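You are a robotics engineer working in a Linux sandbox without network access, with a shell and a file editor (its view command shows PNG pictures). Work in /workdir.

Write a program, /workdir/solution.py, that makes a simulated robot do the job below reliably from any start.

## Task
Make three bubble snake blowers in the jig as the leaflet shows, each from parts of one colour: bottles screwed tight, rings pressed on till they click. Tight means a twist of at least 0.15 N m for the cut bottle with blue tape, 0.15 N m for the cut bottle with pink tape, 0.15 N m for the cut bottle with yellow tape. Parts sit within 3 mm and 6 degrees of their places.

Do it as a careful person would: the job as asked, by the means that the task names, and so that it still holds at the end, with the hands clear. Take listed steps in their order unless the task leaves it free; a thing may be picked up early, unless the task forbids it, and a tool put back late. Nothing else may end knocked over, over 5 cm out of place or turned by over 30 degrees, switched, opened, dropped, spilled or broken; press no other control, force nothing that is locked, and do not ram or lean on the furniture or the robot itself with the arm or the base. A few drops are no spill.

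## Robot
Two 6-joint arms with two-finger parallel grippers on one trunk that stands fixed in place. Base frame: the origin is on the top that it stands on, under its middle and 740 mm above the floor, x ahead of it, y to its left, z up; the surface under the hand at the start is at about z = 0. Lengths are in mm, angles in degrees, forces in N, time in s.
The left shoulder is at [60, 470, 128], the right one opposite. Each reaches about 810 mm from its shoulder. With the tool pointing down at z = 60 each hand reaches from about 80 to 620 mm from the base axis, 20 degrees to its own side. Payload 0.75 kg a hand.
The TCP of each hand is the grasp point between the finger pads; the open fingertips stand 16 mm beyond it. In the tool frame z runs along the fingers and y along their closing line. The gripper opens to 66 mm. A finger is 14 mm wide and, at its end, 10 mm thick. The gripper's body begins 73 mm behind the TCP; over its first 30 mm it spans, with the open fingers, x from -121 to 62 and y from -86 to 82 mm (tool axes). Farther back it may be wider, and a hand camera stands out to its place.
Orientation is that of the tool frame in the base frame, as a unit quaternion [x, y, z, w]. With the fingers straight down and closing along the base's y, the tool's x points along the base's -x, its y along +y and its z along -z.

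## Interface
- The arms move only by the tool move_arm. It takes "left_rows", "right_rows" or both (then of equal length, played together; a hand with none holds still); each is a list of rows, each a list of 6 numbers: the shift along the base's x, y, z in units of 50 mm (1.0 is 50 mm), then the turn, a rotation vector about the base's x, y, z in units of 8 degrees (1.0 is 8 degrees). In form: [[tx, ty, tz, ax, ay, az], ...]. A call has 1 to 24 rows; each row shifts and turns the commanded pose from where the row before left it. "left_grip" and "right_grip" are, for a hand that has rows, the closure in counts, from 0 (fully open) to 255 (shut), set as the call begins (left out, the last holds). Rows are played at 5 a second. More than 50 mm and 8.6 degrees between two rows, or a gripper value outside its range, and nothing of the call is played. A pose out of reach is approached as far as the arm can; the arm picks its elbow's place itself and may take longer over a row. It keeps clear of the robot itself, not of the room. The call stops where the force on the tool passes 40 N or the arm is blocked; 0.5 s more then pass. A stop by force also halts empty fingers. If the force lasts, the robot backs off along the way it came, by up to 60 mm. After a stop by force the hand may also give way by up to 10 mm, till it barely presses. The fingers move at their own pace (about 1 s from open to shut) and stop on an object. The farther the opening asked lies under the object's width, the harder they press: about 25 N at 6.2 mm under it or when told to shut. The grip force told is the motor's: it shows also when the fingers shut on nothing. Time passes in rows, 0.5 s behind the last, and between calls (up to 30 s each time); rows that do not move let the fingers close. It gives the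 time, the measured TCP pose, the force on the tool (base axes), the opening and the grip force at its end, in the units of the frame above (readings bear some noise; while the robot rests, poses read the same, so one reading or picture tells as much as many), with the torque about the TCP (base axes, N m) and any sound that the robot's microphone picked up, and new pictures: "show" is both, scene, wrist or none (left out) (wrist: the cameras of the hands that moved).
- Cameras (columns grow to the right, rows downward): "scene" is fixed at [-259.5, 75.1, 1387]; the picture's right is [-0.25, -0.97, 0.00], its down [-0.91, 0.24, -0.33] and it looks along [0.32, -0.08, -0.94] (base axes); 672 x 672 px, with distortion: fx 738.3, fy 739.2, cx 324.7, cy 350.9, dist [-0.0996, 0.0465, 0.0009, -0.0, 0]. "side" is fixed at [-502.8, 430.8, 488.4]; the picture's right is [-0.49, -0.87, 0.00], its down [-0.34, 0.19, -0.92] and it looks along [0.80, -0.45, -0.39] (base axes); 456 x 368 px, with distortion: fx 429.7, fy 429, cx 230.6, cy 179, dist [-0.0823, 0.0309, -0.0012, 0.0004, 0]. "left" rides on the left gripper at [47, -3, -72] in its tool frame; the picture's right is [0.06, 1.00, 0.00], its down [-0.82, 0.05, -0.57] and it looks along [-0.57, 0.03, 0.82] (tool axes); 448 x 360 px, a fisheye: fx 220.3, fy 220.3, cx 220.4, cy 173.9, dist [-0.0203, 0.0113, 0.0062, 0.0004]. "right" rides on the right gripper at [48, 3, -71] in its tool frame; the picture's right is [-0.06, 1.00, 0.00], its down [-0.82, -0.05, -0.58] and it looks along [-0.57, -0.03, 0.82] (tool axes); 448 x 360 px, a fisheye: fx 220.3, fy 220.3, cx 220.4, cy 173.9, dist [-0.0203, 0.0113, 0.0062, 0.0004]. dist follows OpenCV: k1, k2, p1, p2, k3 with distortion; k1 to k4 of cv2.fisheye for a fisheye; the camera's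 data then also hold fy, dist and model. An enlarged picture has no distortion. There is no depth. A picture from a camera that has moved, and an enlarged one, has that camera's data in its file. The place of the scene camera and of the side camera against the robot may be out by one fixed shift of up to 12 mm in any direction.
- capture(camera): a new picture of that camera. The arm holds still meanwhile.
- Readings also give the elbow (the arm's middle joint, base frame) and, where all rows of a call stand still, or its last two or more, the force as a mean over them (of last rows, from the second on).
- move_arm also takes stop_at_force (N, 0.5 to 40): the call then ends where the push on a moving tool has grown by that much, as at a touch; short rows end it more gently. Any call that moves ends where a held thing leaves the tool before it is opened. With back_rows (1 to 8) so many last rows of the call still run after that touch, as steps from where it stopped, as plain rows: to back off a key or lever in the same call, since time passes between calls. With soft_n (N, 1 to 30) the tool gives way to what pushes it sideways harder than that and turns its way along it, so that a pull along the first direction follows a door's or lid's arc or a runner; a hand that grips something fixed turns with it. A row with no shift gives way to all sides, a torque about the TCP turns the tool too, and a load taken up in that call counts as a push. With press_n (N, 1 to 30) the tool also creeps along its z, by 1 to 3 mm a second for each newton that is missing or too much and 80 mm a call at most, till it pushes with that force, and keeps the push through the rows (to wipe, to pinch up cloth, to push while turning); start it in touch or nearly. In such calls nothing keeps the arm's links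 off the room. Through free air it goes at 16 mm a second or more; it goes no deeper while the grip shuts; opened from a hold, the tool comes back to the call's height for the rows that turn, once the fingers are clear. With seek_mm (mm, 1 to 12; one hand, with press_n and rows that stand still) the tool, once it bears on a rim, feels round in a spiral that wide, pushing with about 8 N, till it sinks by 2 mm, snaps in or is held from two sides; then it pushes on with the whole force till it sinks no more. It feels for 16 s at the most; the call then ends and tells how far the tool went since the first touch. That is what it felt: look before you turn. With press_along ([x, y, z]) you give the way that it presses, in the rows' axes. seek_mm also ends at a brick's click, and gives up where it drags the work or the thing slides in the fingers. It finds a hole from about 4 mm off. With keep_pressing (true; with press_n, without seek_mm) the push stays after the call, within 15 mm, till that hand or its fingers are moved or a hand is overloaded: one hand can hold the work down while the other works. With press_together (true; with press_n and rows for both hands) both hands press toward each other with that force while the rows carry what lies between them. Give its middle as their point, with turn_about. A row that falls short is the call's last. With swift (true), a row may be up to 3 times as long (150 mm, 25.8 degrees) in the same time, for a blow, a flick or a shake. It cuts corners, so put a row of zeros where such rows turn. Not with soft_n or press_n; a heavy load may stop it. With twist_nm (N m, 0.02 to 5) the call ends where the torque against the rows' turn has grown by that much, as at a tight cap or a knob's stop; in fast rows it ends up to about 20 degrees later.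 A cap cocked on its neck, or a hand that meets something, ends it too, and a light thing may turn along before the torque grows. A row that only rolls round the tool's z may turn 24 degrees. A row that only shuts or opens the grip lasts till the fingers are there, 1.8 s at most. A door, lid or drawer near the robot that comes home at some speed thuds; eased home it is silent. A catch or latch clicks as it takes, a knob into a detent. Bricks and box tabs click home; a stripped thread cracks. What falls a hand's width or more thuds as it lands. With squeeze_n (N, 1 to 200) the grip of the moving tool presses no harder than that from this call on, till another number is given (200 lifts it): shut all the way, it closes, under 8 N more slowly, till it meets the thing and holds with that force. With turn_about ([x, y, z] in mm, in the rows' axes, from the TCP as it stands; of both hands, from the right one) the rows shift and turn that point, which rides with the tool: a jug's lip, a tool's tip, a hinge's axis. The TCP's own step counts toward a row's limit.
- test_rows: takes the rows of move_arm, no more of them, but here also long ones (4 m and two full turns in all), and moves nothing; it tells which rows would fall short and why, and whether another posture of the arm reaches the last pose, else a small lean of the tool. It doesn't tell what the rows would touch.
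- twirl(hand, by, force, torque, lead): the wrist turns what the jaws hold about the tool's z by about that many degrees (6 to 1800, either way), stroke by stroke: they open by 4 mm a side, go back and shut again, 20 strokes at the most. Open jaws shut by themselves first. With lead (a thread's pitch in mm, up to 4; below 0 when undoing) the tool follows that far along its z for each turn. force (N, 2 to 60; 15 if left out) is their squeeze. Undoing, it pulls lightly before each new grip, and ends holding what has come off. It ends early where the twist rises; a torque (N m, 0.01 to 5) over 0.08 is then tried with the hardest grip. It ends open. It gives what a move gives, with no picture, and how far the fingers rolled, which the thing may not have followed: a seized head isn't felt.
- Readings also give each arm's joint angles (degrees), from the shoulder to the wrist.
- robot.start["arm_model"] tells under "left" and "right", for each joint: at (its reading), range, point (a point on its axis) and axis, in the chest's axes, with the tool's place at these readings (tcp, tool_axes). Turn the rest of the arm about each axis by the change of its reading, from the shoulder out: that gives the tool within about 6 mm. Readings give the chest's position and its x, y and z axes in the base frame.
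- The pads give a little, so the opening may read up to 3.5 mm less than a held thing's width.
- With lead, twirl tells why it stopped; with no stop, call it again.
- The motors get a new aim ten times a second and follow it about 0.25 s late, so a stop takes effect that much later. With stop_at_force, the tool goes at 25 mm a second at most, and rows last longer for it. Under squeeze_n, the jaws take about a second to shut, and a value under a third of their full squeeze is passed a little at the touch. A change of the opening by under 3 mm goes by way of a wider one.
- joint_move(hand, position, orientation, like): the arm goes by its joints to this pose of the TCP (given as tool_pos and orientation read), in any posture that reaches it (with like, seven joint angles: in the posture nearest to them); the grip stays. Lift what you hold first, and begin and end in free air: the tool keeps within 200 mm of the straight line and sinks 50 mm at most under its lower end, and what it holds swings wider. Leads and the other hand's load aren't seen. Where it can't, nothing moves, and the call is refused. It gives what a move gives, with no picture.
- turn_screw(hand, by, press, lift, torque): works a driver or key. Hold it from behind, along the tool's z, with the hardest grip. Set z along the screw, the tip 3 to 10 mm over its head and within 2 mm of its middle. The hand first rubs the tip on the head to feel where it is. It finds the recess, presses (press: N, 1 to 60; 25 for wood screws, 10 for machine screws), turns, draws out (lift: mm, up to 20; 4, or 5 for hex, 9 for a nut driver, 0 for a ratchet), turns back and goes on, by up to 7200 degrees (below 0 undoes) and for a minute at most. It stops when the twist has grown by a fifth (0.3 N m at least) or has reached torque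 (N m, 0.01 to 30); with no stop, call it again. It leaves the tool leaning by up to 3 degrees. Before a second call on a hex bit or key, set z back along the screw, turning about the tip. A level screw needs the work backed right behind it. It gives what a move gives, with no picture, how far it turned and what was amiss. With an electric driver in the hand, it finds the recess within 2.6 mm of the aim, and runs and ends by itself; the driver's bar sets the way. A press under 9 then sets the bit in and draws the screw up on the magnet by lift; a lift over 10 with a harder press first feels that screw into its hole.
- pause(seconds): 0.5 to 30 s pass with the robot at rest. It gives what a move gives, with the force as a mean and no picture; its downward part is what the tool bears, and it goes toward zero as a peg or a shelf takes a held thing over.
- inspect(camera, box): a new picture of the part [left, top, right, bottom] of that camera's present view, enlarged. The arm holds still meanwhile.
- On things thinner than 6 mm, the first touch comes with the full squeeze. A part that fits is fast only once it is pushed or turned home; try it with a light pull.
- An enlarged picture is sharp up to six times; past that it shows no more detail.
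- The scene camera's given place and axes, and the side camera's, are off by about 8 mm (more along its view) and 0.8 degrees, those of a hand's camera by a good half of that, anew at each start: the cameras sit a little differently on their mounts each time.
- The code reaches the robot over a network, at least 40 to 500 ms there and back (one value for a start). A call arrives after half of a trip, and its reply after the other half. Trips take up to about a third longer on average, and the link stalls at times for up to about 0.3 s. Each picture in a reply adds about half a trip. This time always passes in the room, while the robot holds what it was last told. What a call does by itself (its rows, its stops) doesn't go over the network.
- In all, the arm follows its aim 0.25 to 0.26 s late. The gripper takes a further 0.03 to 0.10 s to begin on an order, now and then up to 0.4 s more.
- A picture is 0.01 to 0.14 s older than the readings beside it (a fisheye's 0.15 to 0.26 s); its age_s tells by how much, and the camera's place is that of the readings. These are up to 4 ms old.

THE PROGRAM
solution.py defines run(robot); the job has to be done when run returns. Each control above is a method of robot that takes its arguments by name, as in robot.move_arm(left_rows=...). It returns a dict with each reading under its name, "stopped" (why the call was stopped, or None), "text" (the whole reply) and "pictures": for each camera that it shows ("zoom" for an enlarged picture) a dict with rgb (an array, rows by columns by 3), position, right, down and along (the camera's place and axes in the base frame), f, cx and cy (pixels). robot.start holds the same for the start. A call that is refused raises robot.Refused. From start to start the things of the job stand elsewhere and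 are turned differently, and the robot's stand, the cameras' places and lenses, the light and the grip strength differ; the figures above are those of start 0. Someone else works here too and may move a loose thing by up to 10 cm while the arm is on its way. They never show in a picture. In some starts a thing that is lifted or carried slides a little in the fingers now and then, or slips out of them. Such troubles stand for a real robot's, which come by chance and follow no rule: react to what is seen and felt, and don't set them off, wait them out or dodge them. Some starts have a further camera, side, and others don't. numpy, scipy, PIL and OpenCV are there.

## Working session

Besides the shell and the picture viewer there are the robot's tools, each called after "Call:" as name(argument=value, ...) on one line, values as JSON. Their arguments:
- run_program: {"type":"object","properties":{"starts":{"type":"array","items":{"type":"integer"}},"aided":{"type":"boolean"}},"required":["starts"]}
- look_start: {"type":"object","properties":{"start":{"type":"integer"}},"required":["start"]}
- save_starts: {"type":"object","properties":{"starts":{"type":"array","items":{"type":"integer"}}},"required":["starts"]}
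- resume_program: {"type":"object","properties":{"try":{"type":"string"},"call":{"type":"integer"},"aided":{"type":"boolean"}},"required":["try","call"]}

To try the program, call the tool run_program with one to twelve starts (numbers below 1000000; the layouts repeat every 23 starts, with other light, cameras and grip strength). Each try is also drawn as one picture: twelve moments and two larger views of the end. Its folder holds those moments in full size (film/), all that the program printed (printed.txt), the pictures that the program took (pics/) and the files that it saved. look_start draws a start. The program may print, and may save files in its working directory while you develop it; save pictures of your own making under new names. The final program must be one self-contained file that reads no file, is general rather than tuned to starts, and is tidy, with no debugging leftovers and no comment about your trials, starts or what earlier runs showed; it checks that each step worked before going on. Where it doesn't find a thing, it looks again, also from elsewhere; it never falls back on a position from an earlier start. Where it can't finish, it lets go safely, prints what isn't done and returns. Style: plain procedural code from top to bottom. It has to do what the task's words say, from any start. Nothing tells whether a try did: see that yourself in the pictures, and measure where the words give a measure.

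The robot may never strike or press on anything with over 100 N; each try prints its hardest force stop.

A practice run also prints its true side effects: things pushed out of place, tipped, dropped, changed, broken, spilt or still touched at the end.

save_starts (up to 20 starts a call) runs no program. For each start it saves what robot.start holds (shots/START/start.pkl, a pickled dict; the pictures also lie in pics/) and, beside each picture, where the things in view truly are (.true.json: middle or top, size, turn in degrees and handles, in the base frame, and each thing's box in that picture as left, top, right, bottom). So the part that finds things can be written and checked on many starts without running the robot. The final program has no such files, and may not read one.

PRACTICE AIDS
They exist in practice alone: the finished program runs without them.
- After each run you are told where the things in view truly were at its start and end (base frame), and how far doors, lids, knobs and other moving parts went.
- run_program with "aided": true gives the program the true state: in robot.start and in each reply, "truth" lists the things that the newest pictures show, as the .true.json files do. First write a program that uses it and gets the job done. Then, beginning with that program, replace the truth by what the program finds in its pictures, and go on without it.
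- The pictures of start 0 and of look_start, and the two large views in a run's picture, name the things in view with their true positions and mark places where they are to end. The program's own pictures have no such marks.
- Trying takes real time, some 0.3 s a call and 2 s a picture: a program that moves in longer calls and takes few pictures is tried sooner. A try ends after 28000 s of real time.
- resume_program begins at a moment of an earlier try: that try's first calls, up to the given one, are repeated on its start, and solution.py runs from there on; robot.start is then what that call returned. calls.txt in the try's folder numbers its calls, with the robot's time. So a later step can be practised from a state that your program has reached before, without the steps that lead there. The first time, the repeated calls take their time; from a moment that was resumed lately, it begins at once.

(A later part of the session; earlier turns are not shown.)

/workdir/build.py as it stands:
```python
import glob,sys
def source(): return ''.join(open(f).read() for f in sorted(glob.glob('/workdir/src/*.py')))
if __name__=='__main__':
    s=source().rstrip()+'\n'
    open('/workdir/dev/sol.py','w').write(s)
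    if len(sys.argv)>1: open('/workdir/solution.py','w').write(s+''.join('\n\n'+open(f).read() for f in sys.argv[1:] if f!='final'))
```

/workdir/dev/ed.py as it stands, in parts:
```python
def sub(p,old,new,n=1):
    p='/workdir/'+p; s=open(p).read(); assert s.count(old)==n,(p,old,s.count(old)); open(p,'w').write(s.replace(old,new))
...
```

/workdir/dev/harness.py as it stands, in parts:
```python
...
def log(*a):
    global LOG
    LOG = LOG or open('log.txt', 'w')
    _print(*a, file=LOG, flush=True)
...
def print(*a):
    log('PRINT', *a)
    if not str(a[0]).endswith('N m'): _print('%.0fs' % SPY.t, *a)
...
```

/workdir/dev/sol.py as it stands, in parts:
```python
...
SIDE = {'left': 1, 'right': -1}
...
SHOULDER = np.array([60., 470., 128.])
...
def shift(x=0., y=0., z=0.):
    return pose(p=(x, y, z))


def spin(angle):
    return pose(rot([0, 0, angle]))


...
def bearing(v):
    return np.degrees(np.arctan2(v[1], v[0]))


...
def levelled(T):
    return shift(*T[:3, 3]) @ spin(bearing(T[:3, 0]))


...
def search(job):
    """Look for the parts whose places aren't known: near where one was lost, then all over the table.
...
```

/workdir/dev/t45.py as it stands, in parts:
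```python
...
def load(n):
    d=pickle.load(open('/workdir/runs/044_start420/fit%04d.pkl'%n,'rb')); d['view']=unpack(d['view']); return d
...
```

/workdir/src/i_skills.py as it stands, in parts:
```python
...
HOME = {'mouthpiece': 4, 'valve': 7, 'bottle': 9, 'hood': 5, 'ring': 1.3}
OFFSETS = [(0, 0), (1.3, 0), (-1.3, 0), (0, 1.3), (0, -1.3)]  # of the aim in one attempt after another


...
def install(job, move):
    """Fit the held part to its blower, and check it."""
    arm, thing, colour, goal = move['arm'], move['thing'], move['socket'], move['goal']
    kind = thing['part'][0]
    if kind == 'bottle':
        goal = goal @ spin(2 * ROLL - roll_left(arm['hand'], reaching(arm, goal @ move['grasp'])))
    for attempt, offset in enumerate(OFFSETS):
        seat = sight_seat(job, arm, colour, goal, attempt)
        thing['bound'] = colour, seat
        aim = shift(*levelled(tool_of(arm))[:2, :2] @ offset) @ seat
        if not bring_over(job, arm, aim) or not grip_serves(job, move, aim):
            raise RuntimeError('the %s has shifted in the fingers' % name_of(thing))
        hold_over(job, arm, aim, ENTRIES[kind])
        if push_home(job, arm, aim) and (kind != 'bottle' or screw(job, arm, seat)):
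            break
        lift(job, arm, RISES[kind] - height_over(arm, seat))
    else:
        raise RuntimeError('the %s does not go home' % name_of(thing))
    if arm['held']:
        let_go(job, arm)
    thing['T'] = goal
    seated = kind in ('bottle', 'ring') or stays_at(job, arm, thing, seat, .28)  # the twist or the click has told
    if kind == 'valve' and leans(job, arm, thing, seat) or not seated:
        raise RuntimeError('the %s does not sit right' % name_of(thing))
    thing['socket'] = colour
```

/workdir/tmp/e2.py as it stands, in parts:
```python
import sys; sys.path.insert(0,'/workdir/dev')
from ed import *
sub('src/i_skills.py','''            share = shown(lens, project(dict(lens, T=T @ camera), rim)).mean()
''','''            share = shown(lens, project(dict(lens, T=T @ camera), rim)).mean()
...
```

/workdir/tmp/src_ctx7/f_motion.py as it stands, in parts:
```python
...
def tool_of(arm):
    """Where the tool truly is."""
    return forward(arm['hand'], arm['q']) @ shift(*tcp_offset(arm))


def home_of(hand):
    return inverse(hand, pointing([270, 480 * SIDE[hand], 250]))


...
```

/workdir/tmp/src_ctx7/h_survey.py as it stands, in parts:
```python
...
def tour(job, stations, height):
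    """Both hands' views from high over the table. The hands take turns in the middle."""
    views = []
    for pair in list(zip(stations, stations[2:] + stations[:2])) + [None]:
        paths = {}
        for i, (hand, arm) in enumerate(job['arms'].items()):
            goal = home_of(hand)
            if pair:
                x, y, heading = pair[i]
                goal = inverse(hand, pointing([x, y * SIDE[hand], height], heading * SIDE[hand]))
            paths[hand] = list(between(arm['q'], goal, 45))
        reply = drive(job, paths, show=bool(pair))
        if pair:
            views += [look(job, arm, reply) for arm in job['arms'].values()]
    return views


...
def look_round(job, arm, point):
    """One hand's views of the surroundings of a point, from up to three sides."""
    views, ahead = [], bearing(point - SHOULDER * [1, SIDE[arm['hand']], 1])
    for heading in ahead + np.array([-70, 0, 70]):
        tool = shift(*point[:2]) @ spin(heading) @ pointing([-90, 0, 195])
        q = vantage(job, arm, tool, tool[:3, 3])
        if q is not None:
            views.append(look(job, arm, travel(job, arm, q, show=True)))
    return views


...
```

```bash
cd /workdir; cat > tmp/e3.py <<'E'
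import sys; sys.path.insert(0,'/workdir/dev')
from ed import *
sub('src/i_skills.py','''OFFSETS = [(0, 0), (1.3, 0), (-1.3, 0), (0, 1.3), (0, -1.3)]  # of the aim in one attempt after another
''','''# the aim in one attempt after another, outward and across: a sinking hand drifts toward its shoulder
OFFSETS = [(.7, 0), (1.8, 0), (-.5, 0), (.7, 1.3), (.7, -1.3)]
''')
sub('src/i_skills.py','''        aim = shift(*levelled(tool_of(arm))[:2, :2] @ offset) @ seat
''','''        aim = shift(*spin(heading_to(arm, seat[:3, 3]))[:2, :2] @ offset) @ seat
''')
sub('src/h_survey.py','''    views, ahead = [], bearing(point - SHOULDER * [1, SIDE[arm['hand']], 1])
    for heading in ahead + np.array([-70, 0, 70]):
''','''    views = []
    for heading in heading_to(arm, point) + np.array([-70, 0, 70]):
''')
sub('src/f_motion.py','''def home_of(hand):''','''def heading_to(arm, point):
    return bearing(point - SHOULDER * [1, SIDE[arm['hand']], 1])


def home_of(hand):''')
E
python3 tmp/e3.py
n=$(grep -n "valve does not sit" runs/044_start421/log.txt | cut -d: -f1); sed -n "$((n-40)),$((n))p" runs/044_start421/log.txt | grep -E "^    (fit|lower|PLAN|LEANS|STAYS)|let_go|push_home" | cut -c1-190; echo; n=$(grep -n "valve has shifted" runs/044_start412/log.txt | cut -d: -f1); sed -n "$((n-70)),$((n))p" runs/044_start412/log.txt | grep -E "^    (fit|lower|PLAN|LEANS|STAYS)|let_go|push_home" | cut -c1-190
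```

```text
    fit0165 sight_seat mouthpiece-pink ok n2 sup 0.69 match 0.90 moved [ 0.8 -1.5 -0. ] [-0.5  0.4 -0.2] -> [303.4   0.8  12.4] lean [0.4 0.4] yaw 90.3 
    fit0170 measure_in_hand valve-orange ok n2 sup 0.57 match 0.90 moved [0.9 0.1 1.1] [-0.   1.1  0.4] -> [301.9   2.2  80.4] lean [ 1.  -0.2] yaw -9.2 
#181 364s lower<push_home  left_rows=4  | [303.9 -10.   86.9] F[ 3 -6  9] Tq[0.27, 0.07, 0.0] w14.6 g10  
    lower to 8.0 got 10.5 off [ 0.5 -0.4]
#182 366s lower<push_home  left_rows=4  | [305.2 -10.3  82.4] F[ 5 -9  9] Tq[0.15, 0.12, 0.04] w14.6 g10  
    lower to 1.0 got 5.9 off [ 1.8 -0.9]
#183 366s let_go<install  left_rows=1  | [305.4 -10.4  82. ] F[  6 -12   7] Tq[0.22, 0.03, 0.06] w14.4 g10  
#184 368s set_fingers<let_go  left_rows=1 squeeze_n=200 left_grip=151  | [303.9  -7.6  77.9] F[ 2 -4  3] Tq[-0.06, -0.02, 0.01] w26.9 g0  
#185 370s lift<let_go  left_rows=6  | [304.3  -7.5 117.2] F[ 0  0 -5] Tq[-0.2, -0.05, 0.04] w26.9 g0  
    fit0187 stays_at valve-orange ok n10 sup 0.14 match 0.78 moved [ 1.5 -0.8 -0.7] [2.5 0.7 0. ] -> [305.   -0.   41.7] lean [ 0.7 -2.6] yaw -9.4 
    STAYS True orange valve
    LEANS True 

    fit0178 pick valve-orange ok n2 sup 0.52 match 0.90 moved [-0.1  1.8  0.4] [ 0.9 -0.  -0.1] -> [168.6 117.6   0.2] lean [-0.  -0.9] yaw -1.9 
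    fit0189 sight_seat mouthpiece-yellow ok n10 sup 0.34 match 0.61 moved [-1.6  0.2  0.4] [-0.4  0.7 -0.4] -> [ 300.7 -202.4   12.4] lean [0.8 0.5] yaw 30.4 
    fit0193 measure_in_hand valve-orange ok n2 sup 0.51 match 0.86 moved [-0.9 -0.1  0.7] [-0.6  0.7 -0.2] -> [ 298.3 -204.5   81.1] lean [0.8 0.9] yaw -29.8 
#196 399s lower<push_home  right_rows=4  | [ 306.9 -205.9   83.6] F[ 2  2 10] Tq[-0.16, 0.2, -0.04] w14.1 g10  
    lower to 8.0 got 11.4 off [1.8 0.9]
    fit0200 sight_seat mouthpiece-yellow ok n2 sup 0.53 match 0.89 moved [-0.7  0.7 -0.9] [-0.8  0.5 -0.9] -> [ 301.6 -201.9   11.2] lean [0.6 0.9] yaw 29.9 
    fit0204 measure_in_hand valve-orange ok n2 sup 0.55 match 0.86 moved [-2.  -2.7  0.9] [-9.   7.   0.4] -> [ 299.1 -206.6   82.7] lean [7.1 8.9] yaw -28.8 
#210 417s lower<push_home  right_rows=4  | [ 305.1 -207.    82.1] F[2 2 8] Tq[-0.19, 0.14, 0.05] w14.1 g10  
    lower to 8.0 got 12.5 off [1.6 1.8]
    fit0215 sight_seat mouthpiece-yellow ok n2 sup 0.54 match 0.83 moved [ 0.   1.6 -0.7] [-0.1 -0.1  0.7] -> [ 302.3 -201.    11.4] lean [0.  0.2] yaw 31.5 
    fit0220 measure_in_hand valve-orange ok n2 sup 0.66 match 0.93 moved [-1.4 -2.3  1.6] [-9.2  7.   0.7] -> [ 302.2 -200.9   85.6] lean [6.3 8.2] yaw -28.7 
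```

```bash
cd /workdir; cat > dev/t46.py <<'E'
# non-ring stalls: swing direction in the tool frame
import glob,re,sys,pickle
import numpy as np
np.set_printoptions(precision=1,suppress=True)
V=lambda s:np.array(s.split(),float)
for f in sorted(glob.glob('/workdir/runs/%s/log.txt'%sys.argv[1])):
    cur=None; pend=None
    for l in open(f):
        m=re.search(r"PLAN \('(\w+)'.*tilt (\d+) socket (\w+)",l)
        if m: cur=dict(kind=m[1],tilt=int(m[2]),offs=[],h=[],n=0) if m[3]!='None' and m[1] in ('valve','hood','bottle') else None; pend=None
        if cur is None: continue
        m=re.search(r'(fit\d+) sight_seat .*sup (\S+) match (\S+)',l)
        if m: cur['s']=m[1]+' '+m[2]+'/'+m[3]
        m=re.search(r'(fit\d+) measure_in_hand \S+ ok.*moved \[(.*?)\] \[(.*?)\]',l)
        if m:
            d=pickle.load(open(f[:-7]+m[1]+'.pkl','rb')); y=(d['view']['T']@np.linalg.inv(d['view']['on_tool']))[:3,1]; y=y[:2]/np.linalg.norm(y[:2])
            cur['R']=np.array([[y[1],-y[0]],y]); r=V(m[3])
            if pend: print(*pend,'high',cur['R']@[-r[1],r[0]]); pend=None
        m=re.search(r'lower to (\S+) got (\S+) off \[(.*)\]',l)
        if m and 'R' in cur: cur['offs'].append(cur['R']@V(m[3])); cur['h'].append(m[2])
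        if cur['offs'] and 'lift<install' in l: pend=(f.split('/')[-2][9:],cur['kind'],cur['tilt'],'n',cur['n'],cur['s'],cur['h'],cur['offs'][0]); cur.update(offs=[],h=[],n=cur['n']+1)
        if 'LEANS True' in l: print(f.split('/')[-2][9:],'LEANS',cur['tilt'],cur['s'],cur['h'],cur['offs'])
E
python3 dev/t46.py '04[0234]_*'
```

```text
309 valve 0 n 0 fit0184 0.56/0.94 ['12.1'] [0.4 0.2] high [-8.8 -0.2]
311 valve 0 n 0 fit0153 0.46/0.72 ['11.5'] [0.9 0.8] high [-8.9  2.2]
311 valve 0 n 1 fit0173 0.57/0.87 ['13.2'] [1.1 0.6] high [-5.5 -0.6]
311 hood 30 n 0 fit0580 0.18/0.64 ['19.2'] [0.6 0.1] high [ 4.1 -1.3]
339 valve 0 n 0 fit0237 0.64/0.92 ['11.2'] [1.3 0.8] high [-7.   1.9]
339 valve 0 n 1 fit0255 0.67/0.91 ['12.8'] [1.8 0.2] high [-13.9  -0.3]
340 valve 45 n 0 fit0218 0.52/0.72 ['11.8'] [-0.6 -0.7] high [-4.4  0.8]
340 valve 45 n 1 fit0229 0.54/0.79 ['12.1'] [-0.1 -0.2] high [-2.2 -0.1]
356 valve 15 n 0 fit0192 0.69/0.91 ['12.7'] [ 0.6 -1.6] high [0.3 0.3]
401 valve 0 n 0 fit0169 0.56/0.92 ['11.0'] [ 1.9 -0.2] high [-10.9  -1.7]
401 valve 0 n 1 fit0181 0.59/0.91 ['13.6'] [ 1.  -0.3] high [-12.6  -1.1]
402 hood 30 n 0 fit0576 0.27/0.65 ['18.6'] [ 2.8 -0.4] high [-1.6 -0. ]
407 valve 15 n 0 fit0201 0.47/0.60 ['11.6'] [ 1.4 -0.7] high [-11.7   1.1]
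408 bottle 0 n 0 fit0429 0.69/0.56 ['20.6'] [-2.2 -0.3] high [0.3 0.4]
412 valve 15 n 0 fit0189 0.34/0.61 ['11.4'] [ 1.8 -0.8] high [-11.4  -0.2]
412 valve 15 n 1 fit0200 0.53/0.89 ['12.5'] [ 2.4 -0.1] high [-11.6  -0.5]
415 bottle 0 n 0 fit0271 0.62/0.49 ['11.4', '11.5'] [0.5 1.9] high [1.  0.6]
420 hood 50 n 0 fit0844 0.42/0.00 ['17.8'] [-1.4 -0.8] high [0.6 0.6]
420 hood 50 n 1 fit0856 0.18/0.04 ['18.8'] [-0.7 -0.6] high [1.9 0.8]
420 hood 50 n 2 fit0867 0.18/0.03 ['16.9'] [-0.9 -1.2] high [-1.  -1.4]
421 LEANS 0 fit0165 0.69/0.90 ['10.5', '5.9'] [array([0.6, 0.1]), array([1.9, 0.8])]
```

```bash
cd /workdir; python3 build.py dev/harness.py; python3 -c "import ast;ast.parse(open('solution.py').read())"; ls RESUME 2>/dev/null; df -h /workdir | tail -1
```

```text
/dev/vda        252G  9.7G   72G  12% /
```

Call:
run_program(starts=[424,425,426,427,428,429,430,431,432,433,434,442], aided=false)

```text
start 424: the program ran to its end; ended at 1241 s after 625 calls; force stops 0; side effects: none; picture: runs/045_start424/film.png
truly, at the start (base frame, mm): blue mouthpiece middle [-2.0, 131.0, 22.0], turned 40.0 degrees; one-way valve middle [485.0, 96.0, 13.0], turned 164.0 degrees; blue terry hood middle [136.0, -145.0, 11.0], turned 75.0 degrees; pink mouthpiece middle [154.0, 305.0, 22.0], turned 85.0 degrees; one-way valve middle [240.0, 36.0, 13.0], turned -130.0 degrees; pink terry hood middle [143.0, 101.0, 11.0], turned -54.0 degrees; yellow mouthpiece middle [218.0, 462.0, 22.0], turned -83.0 degrees; one-way valve middle [509.0, 285.0, 13.0], turned -28.0 degrees; yellow terry hood middle [88.0, -233.0, 11.0], turned 131.0 degrees; cut bottle with blue tape middle [395.0, 87.0, 58.0], turned -132.0 degrees; blue clamp ring middle [246.0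, -450.0, 7.0], turned 143.0 degrees; cut bottle with pink tape middle [367.0, 465.0, 58.0], turned 55.0 degrees; pink clamp ring middle [373.0, -357.0, 7.0], turned -124.0 degrees; cut bottle with yellow tape middle [232.0, 288.0, 58.0], turned -11.0 degrees; yellow clamp ring middle [440.0, -198.0, 7.0], turned 107.0 degrees; peg board middle [415.0, 290.0, 17.0], turned -90.0 degrees
truly, at the end (base frame, mm): blue mouthpiece middle [305.0, 105.0, 35.0], turned 88.0 degrees; one-way valve middle [305.0, 1.0, 56.0], turned -47.0 degrees; blue terry hood middle [305.0, 105.0, 152.0], turned 101.0 degrees; pink mouthpiece middle [305.0, 0.0, 35.0], turned -33.0 degrees; one-way valve middle [304.0, -106.0, 56.0], turned -82.0 degrees; pink terry hood middle [305.0, 0.0, 152.0], turned -78.0 degrees; yellow mouthpiece middle [305.0, -105.0, 35.0], turned -29.0 degrees; one-way valve middle [305.0, 105.0, 56.0], turned -61.0 degrees; yellow terry hood middle [305.0, -105.0, 152.0], turned 110.0 degrees; cut bottle with blue tape middle [305.0, 105.0, 103.0], turned -40.0 degrees; blue clamp ring middle [305.0, 105.0, 158.0], turned 54.0 degrees; cut bottle with pink tape middle [305.0, 0.0, 103.0], turned 99.0 degrees; pink clamp ring middle [305.0, 0.0, 158.0], turned -95.0 degrees; cut bottle with yellow tape middle [305.0, -105.0, 103.0], turned 51.0 degrees; yellow clamp ring middle [305.0, -105.0, 158.0], turned 122.0 degrees; peg board middle [415.0, 290.0, 17.0], turned -90.0 degrees
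1240s All three blowers are assembled.

start 425: the program ran to its end; ended at 1248 s after 698 calls; force stops 0; side effects: none; picture: runs/045_start425/film.png
truly, at the start (base frame, mm): blue mouthpiece middle [299.0, 318.0, 22.0], turned -163.0 degrees; one-way valve middle [374.0, 23.0, 13.0], turned 13.0 degrees; blue terry hood middle [185.0, -189.0, 11.0], turned -139.0 degrees; pink mouthpiece middle [225.0, 496.0, 22.0], turned 76.0 degrees; one-way valve middle [443.0, 16.0, 13.0], turned -27.0 degrees; pink terry hood middle [145.0, -2.0, 11.0], turned -8.0 degrees; yellow mouthpiece middle [245.0, 407.0, 22.0], turned -137.0 degrees; one-way valve middle [245.0, 103.0, 13.0], turned 103.0 degrees; yellow terry hood middle [234.0, -418.0, 11.0], turned -129.0 degrees; cut bottle with blue tape middle [269.0, -41.0, 70.0], turned -77.0 degrees; blue clamp ring middle [46.0, -281.0, 7.0], turned -169.0 degrees; cut bottle with pink tape middle [438.0, -58.0, 58.0], turned 16.0 degrees; pink clamp ring middle [407.0, -257.0, 7.0], turned 36.0 degrees; cut bottle with yellow tape middle [469.0, 346.0, 72.0], turned -55.0 degrees; yellow clamp ring middle [325.0, -426.0, 7.0], turned -90.0 degrees; peg board middle [440.0, 319.0, 17.0], turned -112.0 degrees
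truly, at the end (base frame, mm): blue mouthpiece middle [305.0, 105.0, 35.0], turned 148.0 degrees; one-way valve middle [304.0, -104.0, 56.0], turned 80.0 degrees; blue terry hood middle [304.0, 105.0, 152.0], turned -111.0 degrees; pink mouthpiece middle [305.0, 0.0, 35.0], turned -152.0 degrees; one-way valve middle [306.0, 0.0, 56.0], turned -83.0 degrees; pink terry hood middle [305.0, 0.0, 152.0], turned -39.0 degrees; yellow mouthpiece middle [305.0, -105.0, 35.0], turned 148.0 degrees; one-way valve middle [306.0, 106.0, 56.0], turned 47.0 degrees; yellow terry hood middle [305.0, -105.0, 152.0], turned -121.0 degrees; cut bottle with blue tape middle [305.0, 105.0, 103.0], turned 153.0 degrees; blue clamp ring middle [305.0, 105.0, 158.0], turned 53.0 degrees; cut bottle with pink tape middle [305.0, 0.0, 103.0], turned 151.0 degrees; pink clamp ring middle [305.0, 0.0, 158.0], turned 63.0 degrees; cut bottle with yellow tape middle [305.0, -105.0, 103.0], turned -27.0 degrees; yellow clamp ring middle [305.0, -105.0, 158.0], turned -37.0 degrees; peg board middle [440.0, 319.0, 17.0], turned -112.0 degrees
1248s All three blowers are assembled.

start 426: the program ran to its end; ended at 1191 s after 655 calls; force stops 0; side effects: none; picture: runs/045_start426/film.png
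truly, at the start (base frame, mm): blue mouthpiece middle [237.0, 436.0, 22.0], turned -7.0 degrees; one-way valve middle [13.0, 299.0, 13.0], turned -39.0 degrees; blue terry hood middle [17.0, -188.0, 11.0], turned -172.0 degrees; pink mouthpiece middle [287.0, 194.0, 22.0], turned 175.0 degrees; one-way valve middle [385.0, 109.0, 13.0], turned -67.0 degrees; pink terry hood middle [162.0, -160.0, 11.0], turned -174.0 degrees; yellow mouthpiece middle [91.0, 36.0, 22.0], turned -91.0 degrees; one-way valve middle [89.0, 213.0, 13.0], turned -60.0 degrees; yellow terry hood middle [296.0, -399.0, 11.0], turned 50.0 degrees; cut bottle with blue tape middle [458.0, 452.0, 58.0], turned 153.0 degrees; blue clamp ring middle [274.0, -240.0, 7.0], turned -55.0 degrees; cut bottle with pink tape middle [438.0, 33.0, 58.0], turned 146.0 degrees; pink clamp ring middle [299.0, -525.0, 7.0], turned -156.0 degrees; cut bottle with yellow tape middle [488.0, 270.0, 58.0], turned 32.0 degrees; yellow clamp ring middle [414.0, -163.0, 7.0], turned -150.0 degrees; peg board middle [415.0, 290.0, 17.0], turned -90.0 degrees
truly, at the end (base frame, mm): blue mouthpiece middle [305.0, 105.0, 35.0], turned 148.0 degrees; one-way valve middle [305.0, -104.0, 56.0], turned -122.0 degrees; blue terry hood middle [305.0, 105.0, 152.0], turned -107.0 degrees; pink mouthpiece middle [305.0, 0.0, 35.0], turned 148.0 degrees; one-way valve middle [305.0, 1.0, 56.0], turned -99.0 degrees; pink terry hood middle [305.0, 0.0, 152.0], turned 160.0 degrees; yellow mouthpiece middle [305.0, -105.0, 35.0], turned -33.0 degrees; one-way valve middle [305.0, 106.0, 56.0], turned -31.0 degrees; yellow terry hood middle [305.0, -104.0, 152.0], turned 90.0 degrees; cut bottle with blue tape middle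 [305.0, 105.0, 103.0], turned -139.0 degrees; blue clamp ring middle [305.0, 105.0, 158.0], turned -151.0 degrees; cut bottle with pink tape middle [305.0, 0.0, 103.0], turned -116.0 degrees; pink clamp ring middle [305.0, 0.0, 158.0], turned -54.0 degrees; cut bottle with yellow tape middle [305.0, -105.0, 103.0], turned 67.0 degrees; yellow clamp ring middle [305.0, -105.0, 158.0], turned -133.0 degrees; peg board middle [415.0, 290.0, 17.0], turned -90.0 degrees
1191s All three blowers are assembled.

start 427: the program ran to its end; ended at 1448 s after 699 calls; force stops 0; side effects: none; picture: runs/045_start427/film.png
truly, at the start (base frame, mm): blue mouthpiece middle [517.0, 365.0, 22.0], turned 102.0 degrees; one-way valve middle [240.0, 90.0, 13.0], turned -169.0 degrees; blue terry hood middle [388.0, -321.0, 11.0], turned -57.0 degrees; pink mouthpiece middle [137.0, 312.0, 22.0], turned -30.0 degrees; one-way valve middle [98.0, -91.0, 13.0], turned 96.0 degrees; pink terry hood middle [211.0, -113.0, 11.0], turned 50.0 degrees; yellow mouthpiece middle [536.0, 207.0, 22.0], turned 161.0 degrees; one-way valve middle [395.0, 368.0, 13.0], turned 11.0 degrees; yellow terry hood middle [248.0, -590.0, 11.0], turned 39.0 degrees; cut bottle with blue tape middle [340.0, -153.0, 70.0], turned -90.0 degrees; blue clamp ring middle [367.0, -547.0, 7.0], turned 93.0 degrees; cut bottle with pink tape middle [446.0, 31.0, 24.0], turned -90.0 degrees; pink clamp ring middle [149.0, -261.0, 7.0], turned -53.0 degrees; cut bottle with yellow tape middle [147.0, 209.0, 58.0], turned -140.0 degrees; yellow clamp ring middle [258.0, -356.0, 7.0], turned -174.0 degrees; leaflet middle [610.0, -57.0, 133.0], turned -85.0 degrees
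truly, at the end (base frame, mm): blue mouthpiece middle [305.0, 5.0, 35.0], turned 28.0 degrees; one-way valve middle [304.0, -99.0, 56.0], turned 96.0 degrees; blue terry hood middle [304.0, 5.0, 152.0], turned -26.0 degrees; pink mouthpiece middle [305.0, -100.0, 35.0], turned 88.0 degrees; one-way valve middle [306.0, -205.0, 56.0], turned 61.0 degrees; pink terry hood middle [305.0, -100.0, 152.0], turned -34.0 degrees; yellow mouthpiece middle [305.0, -205.0, 35.0], turned 147.0 degrees; one-way valve middle [306.0, 4.0, 56.0], turned -61.0 degrees; yellow terry hood middle [305.0, -205.0, 152.0], turned 126.0 degrees; cut bottle with blue tape middle [305.0, 5.0, 103.0], turned 47.0 degrees; blue clamp ring middle [305.0, 5.0, 158.0], turned 175.0 degrees; cut bottle with pink tape middle [305.0, -100.0, 103.0], turned -59.0 degrees; pink clamp ring middle [305.0, -100.0, 158.0], turned -57.0 degrees; cut bottle with yellow tape middle [305.0, -205.0, 103.0], turned -99.0 degrees; yellow clamp ring middle [305.0, -205.0, 158.0], turned -147.0 degrees; peg board middle [415.0, 190.0, 17.0], turned -90.0 degrees
1448s All three blowers are assembled.

start 428: the program ran to its end; ended at 1204 s after 637 calls; force stops 0; side effects: none; picture: runs/045_start428/film.png
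truly, at the start (base frame, mm): blue mouthpiece middle [406.0, 489.0, 22.0], turned -75.0 degrees; one-way valve middle [249.0, 236.0, 13.0], turned -89.0 degrees; blue terry hood middle [121.0, -175.0, 11.0], turned -108.0 degrees; pink mouthpiece middle [451.0, 100.0, 22.0], turned -68.0 degrees; one-way valve middle [288.0, 293.0, 13.0], turned -134.0 degrees; pink terry hood middle [505.0, -233.0, 11.0], turned -103.0 degrees; yellow mouthpiece middle [157.0, 310.0, 22.0], turned 163.0 degrees; one-way valve middle [236.0, 496.0, 13.0], turned 119.0 degrees; yellow terry hood middle [207.0, -294.0, 11.0], turned 25.0 degrees; cut bottle with blue tape middle [210.0, -20.0, 58.0], turned -101.0 degrees; blue clamp ring middle [431.0, -8.0, 7.0], turned 157.0 degrees; cut bottle with pink tape middle [201.0, 128.0, 58.0], turned 175.0 degrees; pink clamp ring middle [334.0, -459.0, 7.0], turned -19.0 degrees; cut bottle with yellow tape middle [410.0, 263.0, 72.0], turned 27.0 degrees; yellow clamp ring middle [221.0, -145.0, 7.0], turned 134.0 degrees; peg board middle [415.0, 290.0, 17.0], turned -90.0 degrees
truly, at the end (base frame, mm): blue mouthpiece middle [305.0, 105.0, 35.0], turned -152.0 degrees; one-way valve middle [306.0, 105.0, 56.0], turned -84.0 degrees; blue terry hood middle [306.0, 105.0, 152.0], turned -86.0 degrees; pink mouthpiece middle [305.0, 0.0, 35.0], turned -92.0 degrees; one-way valve middle [306.0, 0.0, 56.0], turned -164.0 degrees; pink terry hood middle [305.0, 0.0, 152.0], turned -73.0 degrees; yellow mouthpiece middle [305.0, -105.0, 35.0], turned -92.0 degrees; one-way valve middle [306.0, -105.0, 56.0], turned 164.0 degrees; yellow terry hood middle [306.0, -105.0, 152.0], turned 30.0 degrees; cut bottle with blue tape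 middle [305.0, 105.0, 103.0], turned 49.0 degrees; blue clamp ring middle [305.0, 105.0, 158.0], turned 135.0 degrees; cut bottle with pink tape middle [305.0, 0.0, 103.0], turned -75.0 degrees; pink clamp ring middle [305.0, 0.0, 158.0], turned 40.0 degrees; cut bottle with yellow tape middle [305.0, -105.0, 103.0], turned 64.0 degrees; yellow clamp ring middle [305.0, -105.0, 158.0], turned 76.0 degrees; peg board middle [415.0, 290.0, 17.0], turned -90.0 degrees
857s the yellow hood is not where it was
1204s All three blowers are assembled.

start 429: the program ran to its end; ended at 1327 s after 669 calls; force stops 0; side effects: none; picture: runs/045_start429/film.png
truly, at the start (base frame, mm): blue mouthpiece middle [445.0, 68.0, 22.0], turned 33.0 degrees; one-way valve middle [461.0, 472.0, 13.0], turned 155.0 degrees; blue terry hood middle [254.0, -346.0, 11.0], turned 161.0 degrees; pink mouthpiece middle [236.0, 364.0, 22.0], turned -146.0 degrees; one-way valve middle [292.0, 490.0, 13.0], turned 32.0 degrees; pink terry hood middle [216.0, -125.0, 11.0], turned -14.0 degrees; yellow mouthpiece middle [44.0, 309.0, 22.0], turned -91.0 degrees; one-way valve middle [534.0, 368.0, 13.0], turned -42.0 degrees; yellow terry hood middle [173.0, -247.0, 11.0], turned 103.0 degrees; cut bottle with blue tape middle [325.0, 43.0, 70.0], turned 69.0 degrees; blue clamp ring middle [330.0, -543.0, 7.0], turned -155.0 degrees; cut bottle with pink tape middle [334.0, 391.0, 58.0], turned -93.0 degrees; pink clamp ring middle [539.0, -419.0, 7.0], turned 169.0 degrees; cut bottle with yellow tape middle [260.0, 294.0, 24.0], turned 93.0 degrees; yellow clamp ring middle [318.0, -239.0, 7.0], turned -14.0 degrees; peg board middle [415.0, 290.0, 17.0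], turned -90.0 degrees
truly, at the end (base frame, mm): blue mouthpiece middle [305.0, 105.0, 35.0], turned -32.0 degrees; one-way valve middle [304.0, 105.0, 56.0], turned 106.0 degrees; blue terry hood middle [305.0, 105.0, 152.0], turned 23.0 degrees; pink mouthpiece middle [305.0, 0.0, 35.0], turned 87.0 degrees; one-way valve middle [305.0, 0.0, 56.0], turned -39.0 degrees; pink terry hood middle [305.0, 0.0, 152.0], turned -15.0 degrees; yellow mouthpiece middle [305.0, -105.0, 35.0], turned 147.0 degrees; one-way valve middle [306.0, -105.0, 56.0], turned -113.0 degrees; yellow terry hood middle [305.0, -105.0, 152.0], turned 103.0 degrees; cut bottle with blue tape middle [305.0, 105.0, 103.0], turned -169.0 degrees; blue clamp ring middle [305.0, 105.0, 158.0], turned 136.0 degrees; cut bottle with pink tape middle [305.0, 0.0, 103.0], turned -30.0 degrees; pink clamp ring middle [305.0, 0.0, 158.0], turned -136.0 degrees; cut bottle with yellow tape middle [305.0, -105.0, 103.0], turned -84.0 degrees; yellow clamp ring middle [305.0, -105.0, 158.0], turned 7.0 degrees; peg board middle [415.0, 290.0, 17.0], turned -90.0 degrees
1327s All three blowers are assembled.

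start 430: the program ran to its end; ended at 1322 s after 632 calls; force stops 0; side effects: none; picture: runs/045_start430/film.png
truly, at the start (base frame, mm): blue mouthpiece middle [202.0, 269.0, 22.0], turned -14.0 degrees; one-way valve middle [180.0, 106.0, 13.0], turned 136.0 degrees; blue terry hood middle [147.0, -149.0, 11.0], turned 34.0 degrees; pink mouthpiece middle [163.0, -4.0, 22.0], turned -125.0 degrees; one-way valve middle [125.0, 262.0, 13.0], turned -82.0 degrees; pink terry hood middle [14.0, -115.0, 11.0], turned -163.0 degrees; yellow mouthpiece middle [376.0, -111.0, 22.0], turned -63.0 degrees; one-way valve middle [454.0, 239.0, 13.0], turned 63.0 degrees; yellow terry hood middle [449.0, -400.0, 11.0], turned -57.0 degrees; cut bottle with blue tape middle [290.0, 348.0, 58.0], turned 170.0 degrees; blue clamp ring middle [334.0, -371.0, 7.0], turned 120.0 degrees; cut bottle with pink tape middle [342.0, 86.0, 58.0], turned 1.0 degrees; pink clamp ring middle [228.0, -496.0, 7.0], turned 169.0 degrees; cut bottle with yellow tape middle [219.0, 181.0, 58.0], turned 71.0 degrees; yellow clamp ring middle [229.0, -291.0, 7.0], turned 167.0 degrees; peg board middle [365.0, 240.0, 17.0], turned -90.0 degrees
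truly, at the end (base frame, mm): blue mouthpiece middle [255.0, 55.0, 35.0], turned -31.0 degrees; one-way valve middle [254.0, -154.0, 56.0], turned 60.0 degrees; blue terry hood middle [255.0, 55.0, 152.0], turned 58.0 degrees; pink mouthpiece middle [255.0, -50.0, 35.0], turned -151.0 degrees; one-way valve middle [256.0, 55.0, 56.0], turned -76.0 degrees; pink terry hood middle [256.0, -50.0, 152.0], turned -158.0 degrees; yellow mouthpiece middle [255.0, -155.0, 35.0], turned -32.0 degrees; one-way valve middle [256.0, -50.0, 56.0], turned 29.0 degrees; yellow terry hood middle [255.0, -154.0, 152.0], turned -2.0 degrees; cut bottle with blue tape middle [255.0, 55.0, 103.0], turned -114.0 degrees; blue clamp ring middle [255.0, 55.0, 158.0], turned 173.0 degrees; cut bottle with pink tape middle [255.0, -50.0, 103.0], turned 47.0 degrees; pink clamp ring middle [255.0, -50.0, 158.0], turned -27.0 degrees; cut bottle with yellow tape middle [255.0, -155.0, 103.0], turned 131.0 degrees; yellow clamp ring middle [255.0, -155.0, 158.0], turned -179.0 degrees; peg board middle [365.0, 240.0, 17.0], turned -90.0 degrees
1322s All three blowers are assembled.

start 431: the program ran to its end; ended at 1383 s after 731 calls; force stops 0; side effects: none; picture: runs/045_start431/film.png
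truly, at the start (base frame, mm): blue mouthpiece middle [203.0, 447.0, 22.0], turned -110.0 degrees; one-way valve middle [313.0, 283.0, 13.0], turned -160.0 degrees; blue terry hood middle [111.0, -334.0, 11.0], turned -110.0 degrees; pink mouthpiece middle [186.0, 91.0, 22.0], turned -14.0 degrees; one-way valve middle [143.0, 171.0, 13.0], turned 125.0 degrees; pink terry hood middle [233.0, -98.0, 11.0], turned -13.0 degrees; yellow mouthpiece middle [393.0, 61.0, 22.0], turned -96.0 degrees; one-way valve middle [235.0, 177.0, 13.0], turned -95.0 degrees; yellow terry hood middle [233.0, -198.0, 11.0], turned -110.0 degrees; cut bottle with blue tape middle [191.0, 293.0, 58.0], turned -110.0 degrees; blue clamp ring middle [426.0, -137.0, 7.0], turned 84.0 degrees; cut bottle with pink tape middle [268.0, 25.0, 70.0], turned 157.0 degrees; pink clamp ring middle [322.0, -451.0, 7.0], turned 143.0 degrees; cut bottle with yellow tape middle [474.0, 145.0, 58.0], turned -2.0 degrees; yellow clamp ring middle [428.0, -247.0, 7.0], turned -143.0 degrees; peg board middle [415.0, 290.0, 17.0], turned -90.0 degrees
truly, at the end (base frame, mm): blue mouthpiece middle [305.0, 105.0, 35.0], turned 149.0 degrees; one-way valve middle [305.0, -1.0, 56.0], turned -173.0 degrees; blue terry hood middle [306.0, 105.0, 152.0], turned 95.0 degrees; pink mouthpiece middle [305.0, 0.0, 35.0], turned -32.0 degrees; one-way valve middle [304.0, -104.0, 56.0], turned -172.0 degrees; pink terry hood middle [305.0, 0.0, 152.0], turned 10.0 degrees; yellow mouthpiece middle [305.0, -105.0, 35.0], turned -92.0 degrees; one-way valve middle [306.0, 104.0, 56.0], turned -105.0 degrees; yellow terry hood middle [304.0, -105.0, 152.0], turned -75.0 degrees; cut bottle with blue tape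 middle [305.0, 105.0, 103.0], turned 13.0 degrees; blue clamp ring middle [305.0, 105.0, 158.0], turned 83.0 degrees; cut bottle with pink tape middle [305.0, 0.0, 103.0], turned -108.0 degrees; pink clamp ring middle [305.0, 0.0, 158.0], turned -142.0 degrees; cut bottle with yellow tape middle [305.0, -105.0, 103.0], turned 8.0 degrees; yellow clamp ring middle [305.0, -105.0, 158.0], turned -124.0 degrees; peg board middle [415.0, 290.0, 17.0], turned -90.0 degrees
1228s the pink ring is not where it was
1383s All three blowers are assembled.

start 432: the program ran to its end; ended at 1104 s after 636 calls; force stops 0; side effects: none; picture: runs/045_start432/film.png
truly, at the start (base frame, mm): blue mouthpiece middle [339.0, 79.0, 22.0], turned -119.0 degrees; one-way valve middle [123.0, 137.0, 13.0], turned -25.0 degrees; blue terry hood middle [391.0, -437.0, 11.0], turned 66.0 degrees; pink mouthpiece middle [306.0, 415.0, 22.0], turned -1.0 degrees; one-way valve middle [432.0, 72.0, 13.0], turned -69.0 degrees; pink terry hood middle [287.0, -454.0, 11.0], turned 59.0 degrees; yellow mouthpiece middle [447.0, -20.0, 22.0], turned 82.0 degrees; one-way valve middle [239.0, 265.0, 13.0], turned -120.0 degrees; yellow terry hood middle [141.0, -202.0, 11.0], turned -23.0 degrees; cut bottle with blue tape middle [199.0, 40.0, 58.0], turned 130.0 degrees; blue clamp ring middle [333.0, -573.0, 7.0], turned -47.0 degrees; cut bottle with pink tape middle [217.0, 381.0, 58.0], turned 6.0 degrees; pink clamp ring middle [233.0, -108.0, 7.0], turned -57.0 degrees; cut bottle with yellow tape middle [474.0, 320.0, 58.0], turned 4.0 degrees; yellow clamp ring middle [531.0, -476.0, 7.0], turned 148.0 degrees; peg board middle [422.0, 232.0, 17.0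], turned -87.0 degrees
truly, at the end (base frame, mm): blue mouthpiece middle [305.0, 5.0, 35.0], turned -92.0 degrees; one-way valve middle [304.0, 6.0, 56.0], turned -24.0 degrees; blue terry hood middle [305.0, 5.0, 152.0], turned 125.0 degrees; pink mouthpiece middle [305.0, -100.0, 35.0], turned 28.0 degrees; one-way valve middle [306.0, -101.0, 56.0], turned -83.0 degrees; pink terry hood middle [305.0, -100.0, 152.0], turned 116.0 degrees; yellow mouthpiece middle [305.0, -205.0, 35.0], turned 88.0 degrees; one-way valve middle [305.0, -204.0, 56.0], turned -9.0 degrees; yellow terry hood middle [305.0, -205.0, 152.0], turned -55.0 degrees; cut bottle with blue tape middle [305.0, 5.0, 103.0], turned -86.0 degrees; blue clamp ring middle [305.0, 5.0, 158.0], turned 37.0 degrees; cut bottle with pink tape middle [305.0, -100.0, 103.0], turned 54.0 degrees; pink clamp ring middle [305.0, -100.0, 158.0], turned -100.0 degrees; cut bottle with yellow tape middle [305.0, -205.0, 103.0], turned -26.0 degrees; yellow clamp ring middle [305.0, -205.0, 158.0], turned -161.0 degrees; peg board middle [422.0, 232.0, 17.0], turned -87.0 degrees
1104s All three blowers are assembled.

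start 433: the program ran to its end; ended at 1249 s after 660 calls; force stops 0; side effects: none; picture: runs/045_start433/film.png
truly, at the start (base frame, mm): blue mouthpiece middle [104.0, 60.0, 22.0], turned -21.0 degrees; one-way valve middle [145.0, 294.0, 13.0], turned -65.0 degrees; blue terry hood middle [178.0, -37.0, 11.0], turned 162.0 degrees; pink mouthpiece middle [335.0, 219.0, 22.0], turned 171.0 degrees; one-way valve middle [408.0, 523.0, 13.0], turned -30.0 degrees; pink terry hood middle [517.0, -133.0, 11.0], turned -75.0 degrees; yellow mouthpiece middle [168.0, 186.0, 22.0], turned 82.0 degrees; one-way valve middle [316.0, 418.0, 13.0], turned 60.0 degrees; yellow terry hood middle [491.0, -258.0, 11.0], turned 172.0 degrees; cut bottle with blue tape middle [495.0, 237.0, 50.0], turned -111.0 degrees; blue clamp ring middle [397.0, -16.0, 7.0], turned -130.0 degrees; cut bottle with pink tape middle [217.0, 443.0, 58.0], turned 19.0 degrees; pink clamp ring middle [154.0, -194.0, 7.0], turned -72.0 degrees; cut bottle with yellow tape middle [490.0, 480.0, 58.0], turned -167.0 degrees; yellow clamp ring middle [323.0, -248.0, 7.0], turned -162.0 degrees; peg board middle [420.0, 328.0, 17.0], turned -94.0 degrees
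truly, at the end (base frame, mm): blue mouthpiece middle [305.0, 155.0, 35.0], turned -33.0 degrees; one-way valve middle [306.0, 156.0, 56.0], turned -61.0 degrees; blue terry hood middle [305.0, 155.0, 152.0], turned -171.0 degrees; pink mouthpiece middle [305.0, 50.0, 35.0], turned 148.0 degrees; one-way valve middle [305.0, -56.0, 56.0], turned -104.0 degrees; pink terry hood middle [305.0, 50.0, 152.0], turned -59.0 degrees; yellow mouthpiece middle [305.0, -55.0, 35.0], turned 88.0 degrees; one-way valve middle [306.0, 49.0, 56.0], turned 22.0 degrees; yellow terry hood middle [305.0, -55.0, 152.0], turned -148.0 degrees; cut bottle with blue tape middle [305.0, 155.0, 103.0], turned 66.0 degrees; blue clamp ring middle [305.0, 155.0, 158.0], turned 78.0 degrees; cut bottle with pink tape middle [305.0, 50.0, 103.0], turned 39.0 degrees; pink clamp ring middle [305.0, 50.0, 158.0], turned 170.0 degrees; cut bottle with yellow tape middle [305.0, -55.0, 103.0], turned -85.0 degrees; yellow clamp ring middle [305.0, -55.0, 158.0], turned -142.0 degrees; peg board middle [420.0, 328.0, 17.0], turned -94.0 degrees
1249s All three blowers are assembled.

start 434: the program ran to its end; ended at 1516 s after 722 calls; force stops 0; side effects: none; picture: runs/045_start434/film.png
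truly, at the start (base frame, mm): blue mouthpiece middle [515.0, 316.0, 22.0], turned 166.0 degrees; one-way valve middle [252.0, 267.0, 13.0], turned -6.0 degrees; blue terry hood middle [181.0, -39.0, 11.0], turned -35.0 degrees; pink mouthpiece middle [236.0, 405.0, 22.0], turned -169.0 degrees; one-way valve middle [366.0, 120.0, 13.0], turned -64.0 degrees; pink terry hood middle [422.0, -126.0, 11.0], turned 7.0 degrees; yellow mouthpiece middle [93.0, 263.0, 22.0], turned -46.0 degrees; one-way valve middle [216.0, 97.0, 13.0], turned -93.0 degrees; yellow terry hood middle [445.0, -477.0, 11.0], turned -179.0 degrees; cut bottle with blue tape middle [231.0, 199.0, 24.0], turned -91.0 degrees; blue clamp ring middle [296.0, -474.0, 7.0], turned 168.0 degrees; cut bottle with pink tape middle [347.0, 289.0, 72.0], turned -90.0 degrees; pink clamp ring middle [89.0, -142.0, 7.0], turned 165.0 degrees; cut bottle with yellow tape middle [483.0, 442.0, 58.0], turned 73.0 degrees; yellow clamp ring middle [297.0, -297.0, 7.0], turned 174.0 degrees; peg board middle [379.0, 291.0, 17.0], turned -86.0 degrees
truly, at the end (base frame, mm): blue mouthpiece middle [305.0, 105.0, 35.0], turned 87.0 degrees; one-way valve middle [305.0, -104.0, 56.0], turned -155.0 degrees; blue terry hood middle [305.0, 105.0, 152.0], turned -8.0 degrees; pink mouthpiece middle [305.0, 0.0, 35.0], turned 28.0 degrees; one-way valve middle [306.0, -1.0, 56.0], turned -140.0 degrees; pink terry hood middle [305.0, 0.0, 152.0], turned 49.0 degrees; yellow mouthpiece middle [305.0, -105.0, 35.0], turned 28.0 degrees; one-way valve middle [304.0, 106.0, 56.0], turned -86.0 degrees; yellow terry hood middle [305.0, -105.0, 152.0], turned -121.0 degrees; cut bottle with blue tape middle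 [305.0, 105.0, 103.0], turned -124.0 degrees; blue clamp ring middle [305.0, 105.0, 158.0], turned -84.0 degrees; cut bottle with pink tape middle [305.0, 0.0, 103.0], turned -1.0 degrees; pink clamp ring middle [305.0, 0.0, 158.0], turned 147.0 degrees; cut bottle with yellow tape middle [305.0, -105.0, 103.0], turned 91.0 degrees; yellow clamp ring middle [305.0, -105.0, 158.0], turned -175.0 degrees; peg board middle [379.0, 291.0, 17.0], turned -86.0 degrees
1515s All three blowers are assembled.

start 442: the program ran to its end; ended at 1418 s after 650 calls; force stops 0; side effects: none; picture: runs/045_start442/film.png
truly, at the start (base frame, mm): blue mouthpiece middle [240.0, -24.0, 22.0], turned 1.0 degrees; one-way valve middle [244.0, 80.0, 13.0], turned 120.0 degrees; blue terry hood middle [331.0, -416.0, 11.0], turned 147.0 degrees; pink mouthpiece middle [86.0, -11.0, 22.0], turned -153.0 degrees; one-way valve middle [555.0, 301.0, 13.0], turned -36.0 degrees; pink terry hood middle [102.0, -599.0, 11.0], turned -106.0 degrees; yellow mouthpiece middle [223.0, 146.0, 22.0], turned -10.0 degrees; one-way valve middle [79.0, 102.0, 13.0], turned 9.0 degrees; yellow terry hood middle [216.0, -227.0, 11.0], turned 27.0 degrees; cut bottle with blue tape middle [366.0, -194.0, 58.0], turned 36.0 degrees; blue clamp ring middle [438.0, -311.0, 7.0], turned -38.0 degrees; cut bottle with pink tape middle [200.0, 288.0, 58.0], turned 96.0 degrees; pink clamp ring middle [439.0, -485.0, 7.0], turned -95.0 degrees; cut bottle with yellow tape middle [348.0, 261.0, 72.0], turned 110.0 degrees; yellow clamp ring middle [116.0, -183.0, 7.0], turned -158.0 degrees; peg board middle [323.0, 259.0, 17.0], turned -98.0 degrees
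truly, at the end (base frame, mm): blue mouthpiece middle [305.0, 5.0, 35.0], turned 28.0 degrees; one-way valve middle [306.0, -101.0, 56.0], turned 76.0 degrees; blue terry hood middle [305.0, 5.0, 152.0], turned -17.0 degrees; pink mouthpiece middle [305.0, -100.0, 35.0], turned -92.0 degrees; one-way valve middle [305.0, 6.0, 56.0], turned -93.0 degrees; pink terry hood middle [305.0, -100.0, 152.0], turned 48.0 degrees; yellow mouthpiece middle [305.0, -205.0, 35.0], turned -92.0 degrees; one-way valve middle [304.0, -206.0, 56.0], turned -18.0 degrees; yellow terry hood middle [304.0, -205.0, 152.0], turned -98.0 degrees; cut bottle with blue tape middle [305.0, 5.0, 103.0], turned 89.0 degrees; blue clamp ring middle [305.0, 5.0, 158.0], turned 32.0 degrees; cut bottle with pink tape middle [305.0, -100.0, 103.0], turned 175.0 degrees; pink clamp ring middle [305.0, -100.0, 158.0], turned -45.0 degrees; cut bottle with yellow tape middle [305.0, -205.0, 103.0], turned 158.0 degrees; yellow clamp ring middle [305.0, -205.0, 158.0], turned 168.0 degrees; peg board middle [323.0, 259.0, 17.0], turned -98.0 degrees
1105s the blue hood is not where it was
1417s All three blowers are assembled.
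```

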